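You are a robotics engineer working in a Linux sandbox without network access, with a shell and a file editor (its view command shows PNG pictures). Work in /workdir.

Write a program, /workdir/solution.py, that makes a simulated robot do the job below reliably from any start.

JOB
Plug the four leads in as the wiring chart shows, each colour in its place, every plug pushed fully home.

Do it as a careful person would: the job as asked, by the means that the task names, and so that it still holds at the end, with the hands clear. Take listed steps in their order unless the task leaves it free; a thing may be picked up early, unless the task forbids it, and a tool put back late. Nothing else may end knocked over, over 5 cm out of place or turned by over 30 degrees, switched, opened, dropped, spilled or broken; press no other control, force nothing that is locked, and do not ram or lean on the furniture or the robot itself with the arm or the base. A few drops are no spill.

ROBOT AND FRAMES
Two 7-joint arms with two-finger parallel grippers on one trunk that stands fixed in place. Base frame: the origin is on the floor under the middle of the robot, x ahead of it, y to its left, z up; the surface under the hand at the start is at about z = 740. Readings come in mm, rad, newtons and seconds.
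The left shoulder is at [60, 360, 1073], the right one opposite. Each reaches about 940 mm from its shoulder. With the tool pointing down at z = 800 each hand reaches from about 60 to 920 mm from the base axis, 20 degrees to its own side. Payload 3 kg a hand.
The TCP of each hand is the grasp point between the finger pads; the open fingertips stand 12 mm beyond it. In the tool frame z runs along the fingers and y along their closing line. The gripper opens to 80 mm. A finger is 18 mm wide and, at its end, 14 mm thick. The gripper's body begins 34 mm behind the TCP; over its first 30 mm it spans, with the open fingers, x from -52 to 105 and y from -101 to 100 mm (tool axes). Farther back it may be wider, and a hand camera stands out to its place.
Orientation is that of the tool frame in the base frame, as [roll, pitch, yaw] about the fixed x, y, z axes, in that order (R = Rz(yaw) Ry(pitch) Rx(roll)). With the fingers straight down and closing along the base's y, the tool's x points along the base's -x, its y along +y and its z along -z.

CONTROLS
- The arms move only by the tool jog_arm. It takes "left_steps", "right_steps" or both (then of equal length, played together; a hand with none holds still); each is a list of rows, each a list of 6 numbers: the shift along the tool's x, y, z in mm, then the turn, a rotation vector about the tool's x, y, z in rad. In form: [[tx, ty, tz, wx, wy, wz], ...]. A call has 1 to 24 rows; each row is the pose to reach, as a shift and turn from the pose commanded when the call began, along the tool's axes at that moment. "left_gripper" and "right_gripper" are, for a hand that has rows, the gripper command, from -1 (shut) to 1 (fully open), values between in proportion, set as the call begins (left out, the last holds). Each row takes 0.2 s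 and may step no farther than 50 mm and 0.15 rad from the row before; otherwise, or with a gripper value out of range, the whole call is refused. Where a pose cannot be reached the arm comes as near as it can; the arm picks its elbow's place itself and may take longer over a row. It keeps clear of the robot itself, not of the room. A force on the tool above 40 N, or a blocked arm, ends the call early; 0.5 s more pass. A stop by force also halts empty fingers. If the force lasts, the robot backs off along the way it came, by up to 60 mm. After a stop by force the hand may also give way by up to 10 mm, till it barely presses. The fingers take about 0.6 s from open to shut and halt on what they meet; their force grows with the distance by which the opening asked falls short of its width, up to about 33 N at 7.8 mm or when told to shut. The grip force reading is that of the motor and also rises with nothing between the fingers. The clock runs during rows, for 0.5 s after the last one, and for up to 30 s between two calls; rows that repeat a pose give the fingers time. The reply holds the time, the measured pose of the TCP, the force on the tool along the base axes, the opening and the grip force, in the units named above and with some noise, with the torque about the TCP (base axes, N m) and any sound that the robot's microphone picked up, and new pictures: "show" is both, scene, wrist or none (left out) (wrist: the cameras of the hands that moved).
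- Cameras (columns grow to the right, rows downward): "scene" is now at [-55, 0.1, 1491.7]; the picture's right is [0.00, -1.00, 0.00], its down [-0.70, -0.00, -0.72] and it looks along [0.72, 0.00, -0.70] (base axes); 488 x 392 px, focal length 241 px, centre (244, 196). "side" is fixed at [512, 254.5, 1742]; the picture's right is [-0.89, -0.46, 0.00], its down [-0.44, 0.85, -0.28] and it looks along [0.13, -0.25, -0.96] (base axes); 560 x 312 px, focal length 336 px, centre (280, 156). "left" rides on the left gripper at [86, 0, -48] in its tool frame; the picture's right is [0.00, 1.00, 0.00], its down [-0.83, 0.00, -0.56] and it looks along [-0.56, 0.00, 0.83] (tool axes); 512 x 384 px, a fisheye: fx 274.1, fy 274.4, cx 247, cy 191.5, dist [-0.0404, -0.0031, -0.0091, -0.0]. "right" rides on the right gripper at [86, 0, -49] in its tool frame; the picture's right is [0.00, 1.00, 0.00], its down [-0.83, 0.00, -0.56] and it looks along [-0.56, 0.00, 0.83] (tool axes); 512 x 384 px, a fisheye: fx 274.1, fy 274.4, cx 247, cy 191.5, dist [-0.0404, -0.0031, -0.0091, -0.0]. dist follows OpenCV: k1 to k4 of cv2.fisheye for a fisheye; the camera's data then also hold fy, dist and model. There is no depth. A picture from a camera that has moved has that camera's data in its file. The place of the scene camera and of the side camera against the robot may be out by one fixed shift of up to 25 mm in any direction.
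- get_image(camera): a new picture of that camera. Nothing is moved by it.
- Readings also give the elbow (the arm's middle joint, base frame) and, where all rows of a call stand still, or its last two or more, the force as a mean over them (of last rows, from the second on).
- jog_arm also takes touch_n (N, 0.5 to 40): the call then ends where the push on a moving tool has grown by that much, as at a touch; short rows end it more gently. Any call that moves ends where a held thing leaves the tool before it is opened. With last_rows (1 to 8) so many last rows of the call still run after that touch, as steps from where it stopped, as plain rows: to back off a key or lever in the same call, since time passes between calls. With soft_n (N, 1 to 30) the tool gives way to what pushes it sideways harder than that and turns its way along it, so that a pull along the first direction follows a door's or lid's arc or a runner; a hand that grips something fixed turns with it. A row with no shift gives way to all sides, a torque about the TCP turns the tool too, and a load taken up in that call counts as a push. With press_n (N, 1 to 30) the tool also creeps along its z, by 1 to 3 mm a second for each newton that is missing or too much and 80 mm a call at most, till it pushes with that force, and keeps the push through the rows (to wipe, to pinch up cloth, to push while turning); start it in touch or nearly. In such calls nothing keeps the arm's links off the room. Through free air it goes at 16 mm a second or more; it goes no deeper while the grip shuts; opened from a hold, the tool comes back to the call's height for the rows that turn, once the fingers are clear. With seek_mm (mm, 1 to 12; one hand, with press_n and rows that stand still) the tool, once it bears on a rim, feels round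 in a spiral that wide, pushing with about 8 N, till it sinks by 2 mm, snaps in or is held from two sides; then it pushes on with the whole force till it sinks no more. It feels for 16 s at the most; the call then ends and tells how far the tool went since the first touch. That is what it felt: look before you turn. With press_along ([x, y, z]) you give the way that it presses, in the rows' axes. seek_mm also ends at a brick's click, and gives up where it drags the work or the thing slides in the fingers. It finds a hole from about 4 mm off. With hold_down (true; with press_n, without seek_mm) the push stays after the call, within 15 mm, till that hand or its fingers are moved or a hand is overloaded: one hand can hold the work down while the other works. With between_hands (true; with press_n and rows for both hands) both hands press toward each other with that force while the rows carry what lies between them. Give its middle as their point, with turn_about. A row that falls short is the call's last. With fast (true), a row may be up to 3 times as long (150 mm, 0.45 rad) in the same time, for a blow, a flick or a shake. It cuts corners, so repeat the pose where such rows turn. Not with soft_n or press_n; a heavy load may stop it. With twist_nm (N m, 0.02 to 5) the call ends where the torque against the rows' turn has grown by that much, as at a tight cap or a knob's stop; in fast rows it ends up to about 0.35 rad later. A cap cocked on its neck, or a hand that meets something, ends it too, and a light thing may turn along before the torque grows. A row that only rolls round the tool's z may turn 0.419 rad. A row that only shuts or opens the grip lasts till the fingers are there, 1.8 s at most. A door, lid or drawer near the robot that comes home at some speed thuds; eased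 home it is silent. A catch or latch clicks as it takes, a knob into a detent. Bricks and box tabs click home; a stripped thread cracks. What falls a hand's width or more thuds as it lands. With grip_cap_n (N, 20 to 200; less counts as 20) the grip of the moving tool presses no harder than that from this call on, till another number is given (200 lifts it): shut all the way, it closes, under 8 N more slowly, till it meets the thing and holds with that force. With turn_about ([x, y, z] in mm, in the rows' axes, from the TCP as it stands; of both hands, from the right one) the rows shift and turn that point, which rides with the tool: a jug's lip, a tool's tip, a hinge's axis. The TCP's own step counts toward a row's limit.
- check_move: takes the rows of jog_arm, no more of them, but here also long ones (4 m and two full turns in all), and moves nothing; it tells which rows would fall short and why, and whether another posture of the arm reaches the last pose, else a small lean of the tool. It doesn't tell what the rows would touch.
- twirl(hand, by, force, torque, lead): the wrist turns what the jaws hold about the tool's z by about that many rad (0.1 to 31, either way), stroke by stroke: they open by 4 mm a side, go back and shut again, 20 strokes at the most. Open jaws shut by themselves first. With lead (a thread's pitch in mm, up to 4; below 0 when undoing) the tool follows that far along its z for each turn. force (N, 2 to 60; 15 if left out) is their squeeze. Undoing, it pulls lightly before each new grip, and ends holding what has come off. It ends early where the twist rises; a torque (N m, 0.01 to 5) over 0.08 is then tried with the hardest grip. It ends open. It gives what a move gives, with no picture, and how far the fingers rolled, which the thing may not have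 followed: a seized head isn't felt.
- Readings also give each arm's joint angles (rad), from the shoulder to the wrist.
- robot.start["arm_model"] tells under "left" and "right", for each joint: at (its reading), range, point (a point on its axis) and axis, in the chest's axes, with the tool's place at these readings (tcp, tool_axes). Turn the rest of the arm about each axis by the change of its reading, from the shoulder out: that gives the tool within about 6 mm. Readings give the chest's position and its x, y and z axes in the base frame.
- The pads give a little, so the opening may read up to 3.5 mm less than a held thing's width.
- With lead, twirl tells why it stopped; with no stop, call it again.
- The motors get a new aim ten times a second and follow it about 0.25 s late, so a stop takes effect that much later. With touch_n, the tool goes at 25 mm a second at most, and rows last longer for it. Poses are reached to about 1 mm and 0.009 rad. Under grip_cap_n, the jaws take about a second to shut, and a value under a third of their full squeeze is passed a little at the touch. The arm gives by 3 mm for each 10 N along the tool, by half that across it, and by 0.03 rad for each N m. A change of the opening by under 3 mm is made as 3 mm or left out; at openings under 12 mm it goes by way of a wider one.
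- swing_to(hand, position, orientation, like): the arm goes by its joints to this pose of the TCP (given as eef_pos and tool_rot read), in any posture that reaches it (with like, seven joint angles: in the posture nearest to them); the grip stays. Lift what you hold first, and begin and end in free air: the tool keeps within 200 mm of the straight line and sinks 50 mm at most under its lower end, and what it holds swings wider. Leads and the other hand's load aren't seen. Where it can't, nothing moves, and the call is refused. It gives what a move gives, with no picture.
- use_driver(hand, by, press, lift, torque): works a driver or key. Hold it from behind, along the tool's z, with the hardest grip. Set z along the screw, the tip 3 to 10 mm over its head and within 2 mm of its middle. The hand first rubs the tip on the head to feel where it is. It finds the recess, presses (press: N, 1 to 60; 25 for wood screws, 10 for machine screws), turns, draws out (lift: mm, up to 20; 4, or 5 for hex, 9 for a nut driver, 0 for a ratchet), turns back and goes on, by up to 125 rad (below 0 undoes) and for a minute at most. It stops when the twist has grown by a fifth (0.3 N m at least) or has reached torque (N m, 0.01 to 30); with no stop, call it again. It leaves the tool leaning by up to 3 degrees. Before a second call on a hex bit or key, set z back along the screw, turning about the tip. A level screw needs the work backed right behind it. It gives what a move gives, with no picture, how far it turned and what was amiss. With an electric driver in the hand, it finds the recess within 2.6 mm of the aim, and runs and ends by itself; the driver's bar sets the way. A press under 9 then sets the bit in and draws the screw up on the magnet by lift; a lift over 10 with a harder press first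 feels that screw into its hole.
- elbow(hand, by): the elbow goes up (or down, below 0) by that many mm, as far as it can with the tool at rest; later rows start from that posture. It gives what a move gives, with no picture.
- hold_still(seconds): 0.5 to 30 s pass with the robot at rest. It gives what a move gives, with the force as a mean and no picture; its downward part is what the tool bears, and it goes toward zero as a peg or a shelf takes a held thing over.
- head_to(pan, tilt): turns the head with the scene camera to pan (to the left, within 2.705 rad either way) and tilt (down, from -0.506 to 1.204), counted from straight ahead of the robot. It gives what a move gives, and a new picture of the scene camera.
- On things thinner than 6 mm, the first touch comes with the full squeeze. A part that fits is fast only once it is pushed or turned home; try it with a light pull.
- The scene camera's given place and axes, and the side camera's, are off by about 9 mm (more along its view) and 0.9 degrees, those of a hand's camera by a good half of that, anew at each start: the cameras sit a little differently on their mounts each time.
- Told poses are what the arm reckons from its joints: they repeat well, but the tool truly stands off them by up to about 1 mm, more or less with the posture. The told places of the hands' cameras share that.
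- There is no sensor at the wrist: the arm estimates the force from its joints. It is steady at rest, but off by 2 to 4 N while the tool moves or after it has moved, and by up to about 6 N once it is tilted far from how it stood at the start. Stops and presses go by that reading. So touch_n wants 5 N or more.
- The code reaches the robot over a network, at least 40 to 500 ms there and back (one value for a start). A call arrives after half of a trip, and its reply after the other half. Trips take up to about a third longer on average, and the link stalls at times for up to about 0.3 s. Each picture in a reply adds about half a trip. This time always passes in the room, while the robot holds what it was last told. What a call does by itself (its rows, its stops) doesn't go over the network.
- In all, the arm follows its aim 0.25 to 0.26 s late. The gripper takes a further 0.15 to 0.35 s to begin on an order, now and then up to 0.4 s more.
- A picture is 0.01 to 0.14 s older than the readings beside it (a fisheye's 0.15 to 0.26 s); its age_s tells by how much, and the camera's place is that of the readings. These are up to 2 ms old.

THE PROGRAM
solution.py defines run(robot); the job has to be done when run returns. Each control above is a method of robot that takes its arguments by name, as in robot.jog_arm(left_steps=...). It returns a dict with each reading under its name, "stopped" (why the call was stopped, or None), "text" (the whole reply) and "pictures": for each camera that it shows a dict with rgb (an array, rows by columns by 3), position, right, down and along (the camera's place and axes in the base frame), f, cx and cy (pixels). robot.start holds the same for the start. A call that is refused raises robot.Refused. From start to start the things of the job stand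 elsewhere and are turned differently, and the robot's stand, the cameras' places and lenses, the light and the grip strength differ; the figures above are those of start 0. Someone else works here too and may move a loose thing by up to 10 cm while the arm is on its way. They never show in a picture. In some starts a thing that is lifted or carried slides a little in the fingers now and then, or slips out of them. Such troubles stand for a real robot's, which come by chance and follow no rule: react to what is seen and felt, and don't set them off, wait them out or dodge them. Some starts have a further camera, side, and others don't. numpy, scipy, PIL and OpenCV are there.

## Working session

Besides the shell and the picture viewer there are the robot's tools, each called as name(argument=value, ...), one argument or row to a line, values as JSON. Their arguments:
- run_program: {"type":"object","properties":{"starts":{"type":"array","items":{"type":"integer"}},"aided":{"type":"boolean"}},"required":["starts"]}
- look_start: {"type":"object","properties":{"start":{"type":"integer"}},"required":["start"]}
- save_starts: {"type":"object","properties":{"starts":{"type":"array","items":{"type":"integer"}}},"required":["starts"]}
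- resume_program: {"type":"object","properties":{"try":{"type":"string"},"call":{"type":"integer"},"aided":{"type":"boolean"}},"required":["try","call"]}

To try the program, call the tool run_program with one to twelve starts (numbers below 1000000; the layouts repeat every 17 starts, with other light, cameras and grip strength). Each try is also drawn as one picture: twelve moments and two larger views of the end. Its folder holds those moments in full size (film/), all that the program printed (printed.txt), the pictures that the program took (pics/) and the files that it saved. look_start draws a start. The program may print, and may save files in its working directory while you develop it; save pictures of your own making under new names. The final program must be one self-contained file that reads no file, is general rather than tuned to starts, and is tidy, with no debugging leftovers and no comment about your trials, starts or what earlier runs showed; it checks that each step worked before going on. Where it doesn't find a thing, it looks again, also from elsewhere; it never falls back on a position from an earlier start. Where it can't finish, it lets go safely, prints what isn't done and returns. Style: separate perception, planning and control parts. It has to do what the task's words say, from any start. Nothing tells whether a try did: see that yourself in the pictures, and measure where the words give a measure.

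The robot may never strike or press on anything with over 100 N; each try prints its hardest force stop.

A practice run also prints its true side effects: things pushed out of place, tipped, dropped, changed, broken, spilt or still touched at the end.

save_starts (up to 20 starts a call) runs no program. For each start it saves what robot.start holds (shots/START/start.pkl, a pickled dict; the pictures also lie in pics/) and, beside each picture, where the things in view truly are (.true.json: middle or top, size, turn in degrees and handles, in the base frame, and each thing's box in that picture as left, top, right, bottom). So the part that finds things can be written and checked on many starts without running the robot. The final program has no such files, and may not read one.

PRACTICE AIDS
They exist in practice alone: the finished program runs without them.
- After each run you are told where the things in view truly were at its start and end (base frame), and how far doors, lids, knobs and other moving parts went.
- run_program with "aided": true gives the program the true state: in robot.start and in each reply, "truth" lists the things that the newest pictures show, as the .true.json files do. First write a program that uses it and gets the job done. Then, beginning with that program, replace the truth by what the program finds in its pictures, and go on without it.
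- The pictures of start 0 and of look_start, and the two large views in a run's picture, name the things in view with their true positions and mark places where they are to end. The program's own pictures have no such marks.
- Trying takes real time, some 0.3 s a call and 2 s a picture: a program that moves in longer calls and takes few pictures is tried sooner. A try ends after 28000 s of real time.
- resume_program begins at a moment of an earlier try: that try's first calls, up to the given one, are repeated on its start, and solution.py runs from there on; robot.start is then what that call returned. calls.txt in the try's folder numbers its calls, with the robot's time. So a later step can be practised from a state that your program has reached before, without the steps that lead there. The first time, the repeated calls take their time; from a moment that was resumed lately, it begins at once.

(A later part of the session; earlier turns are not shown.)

View /workdir/v/ends.png

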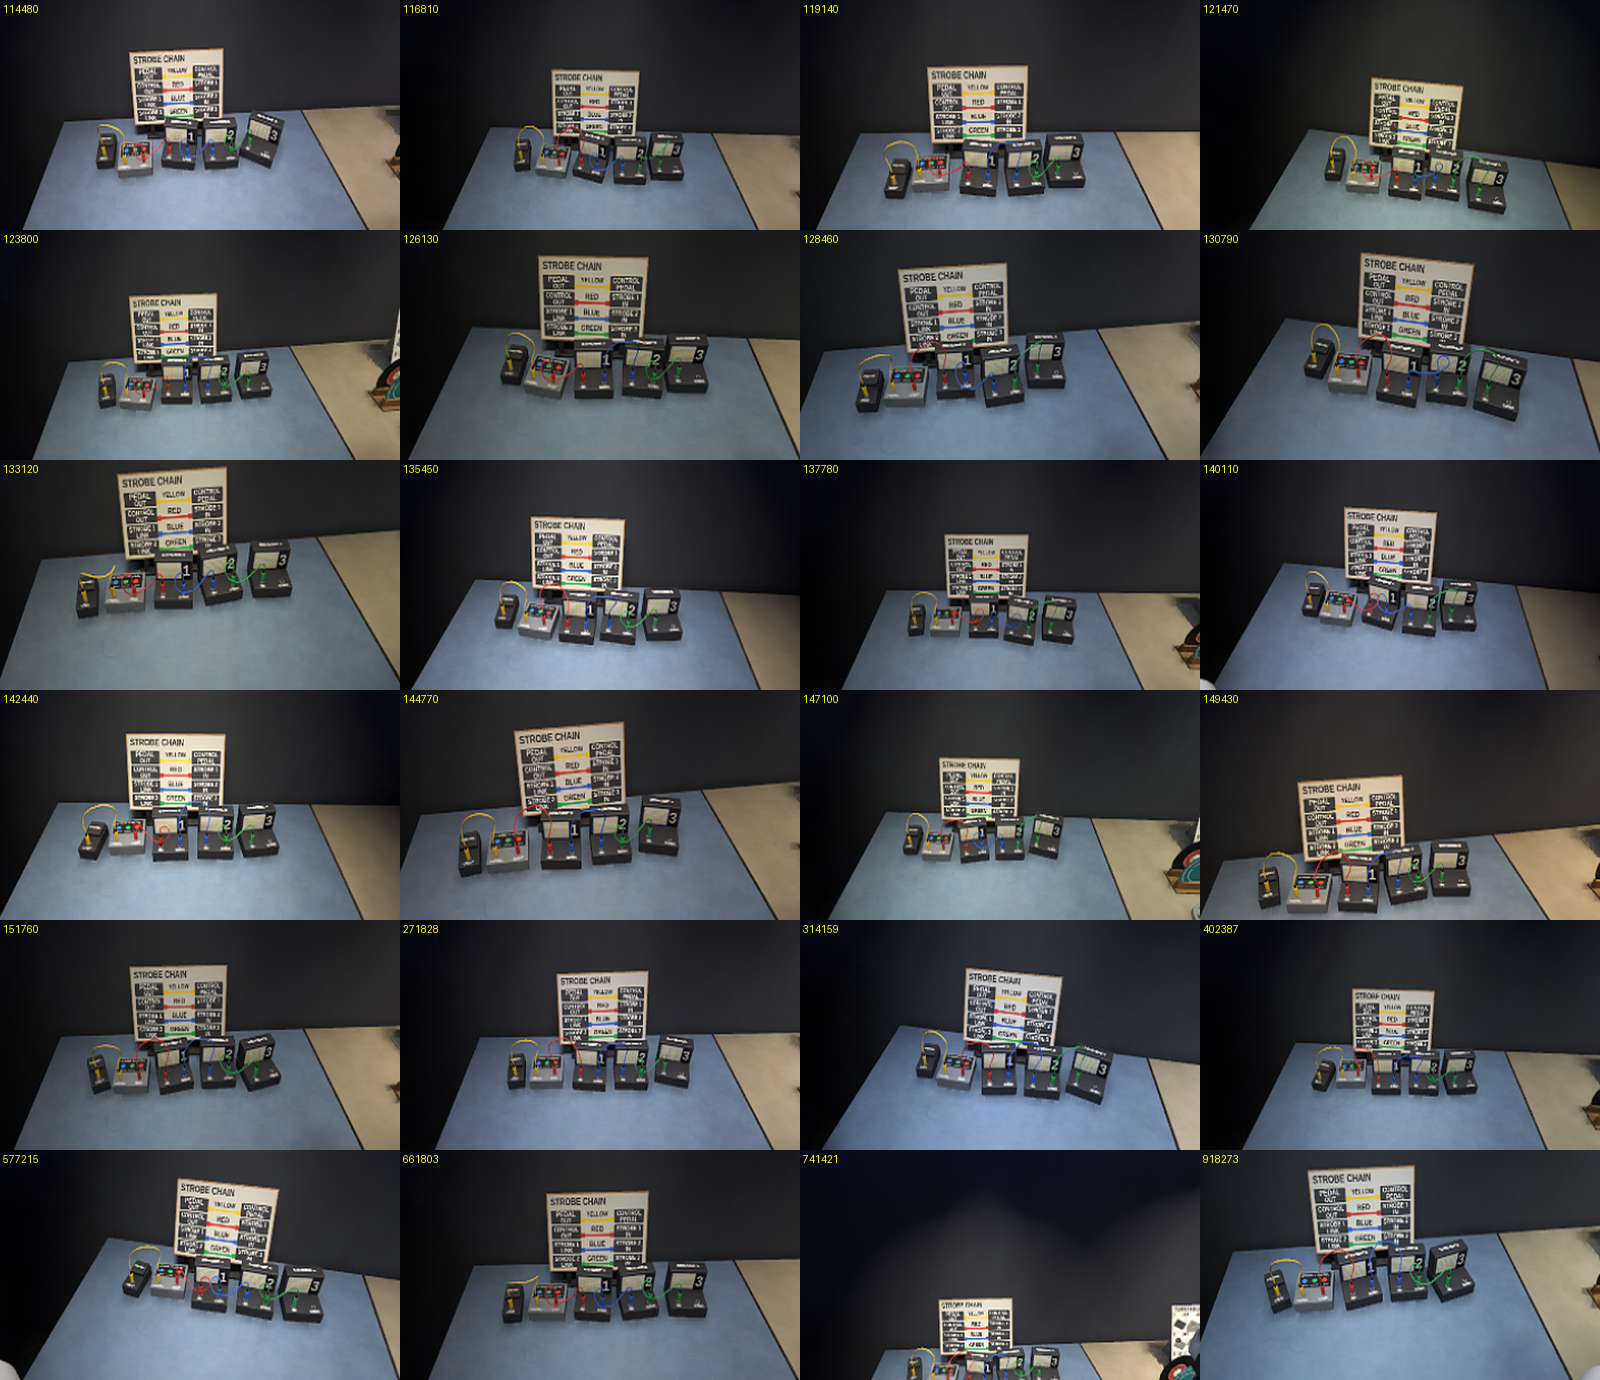

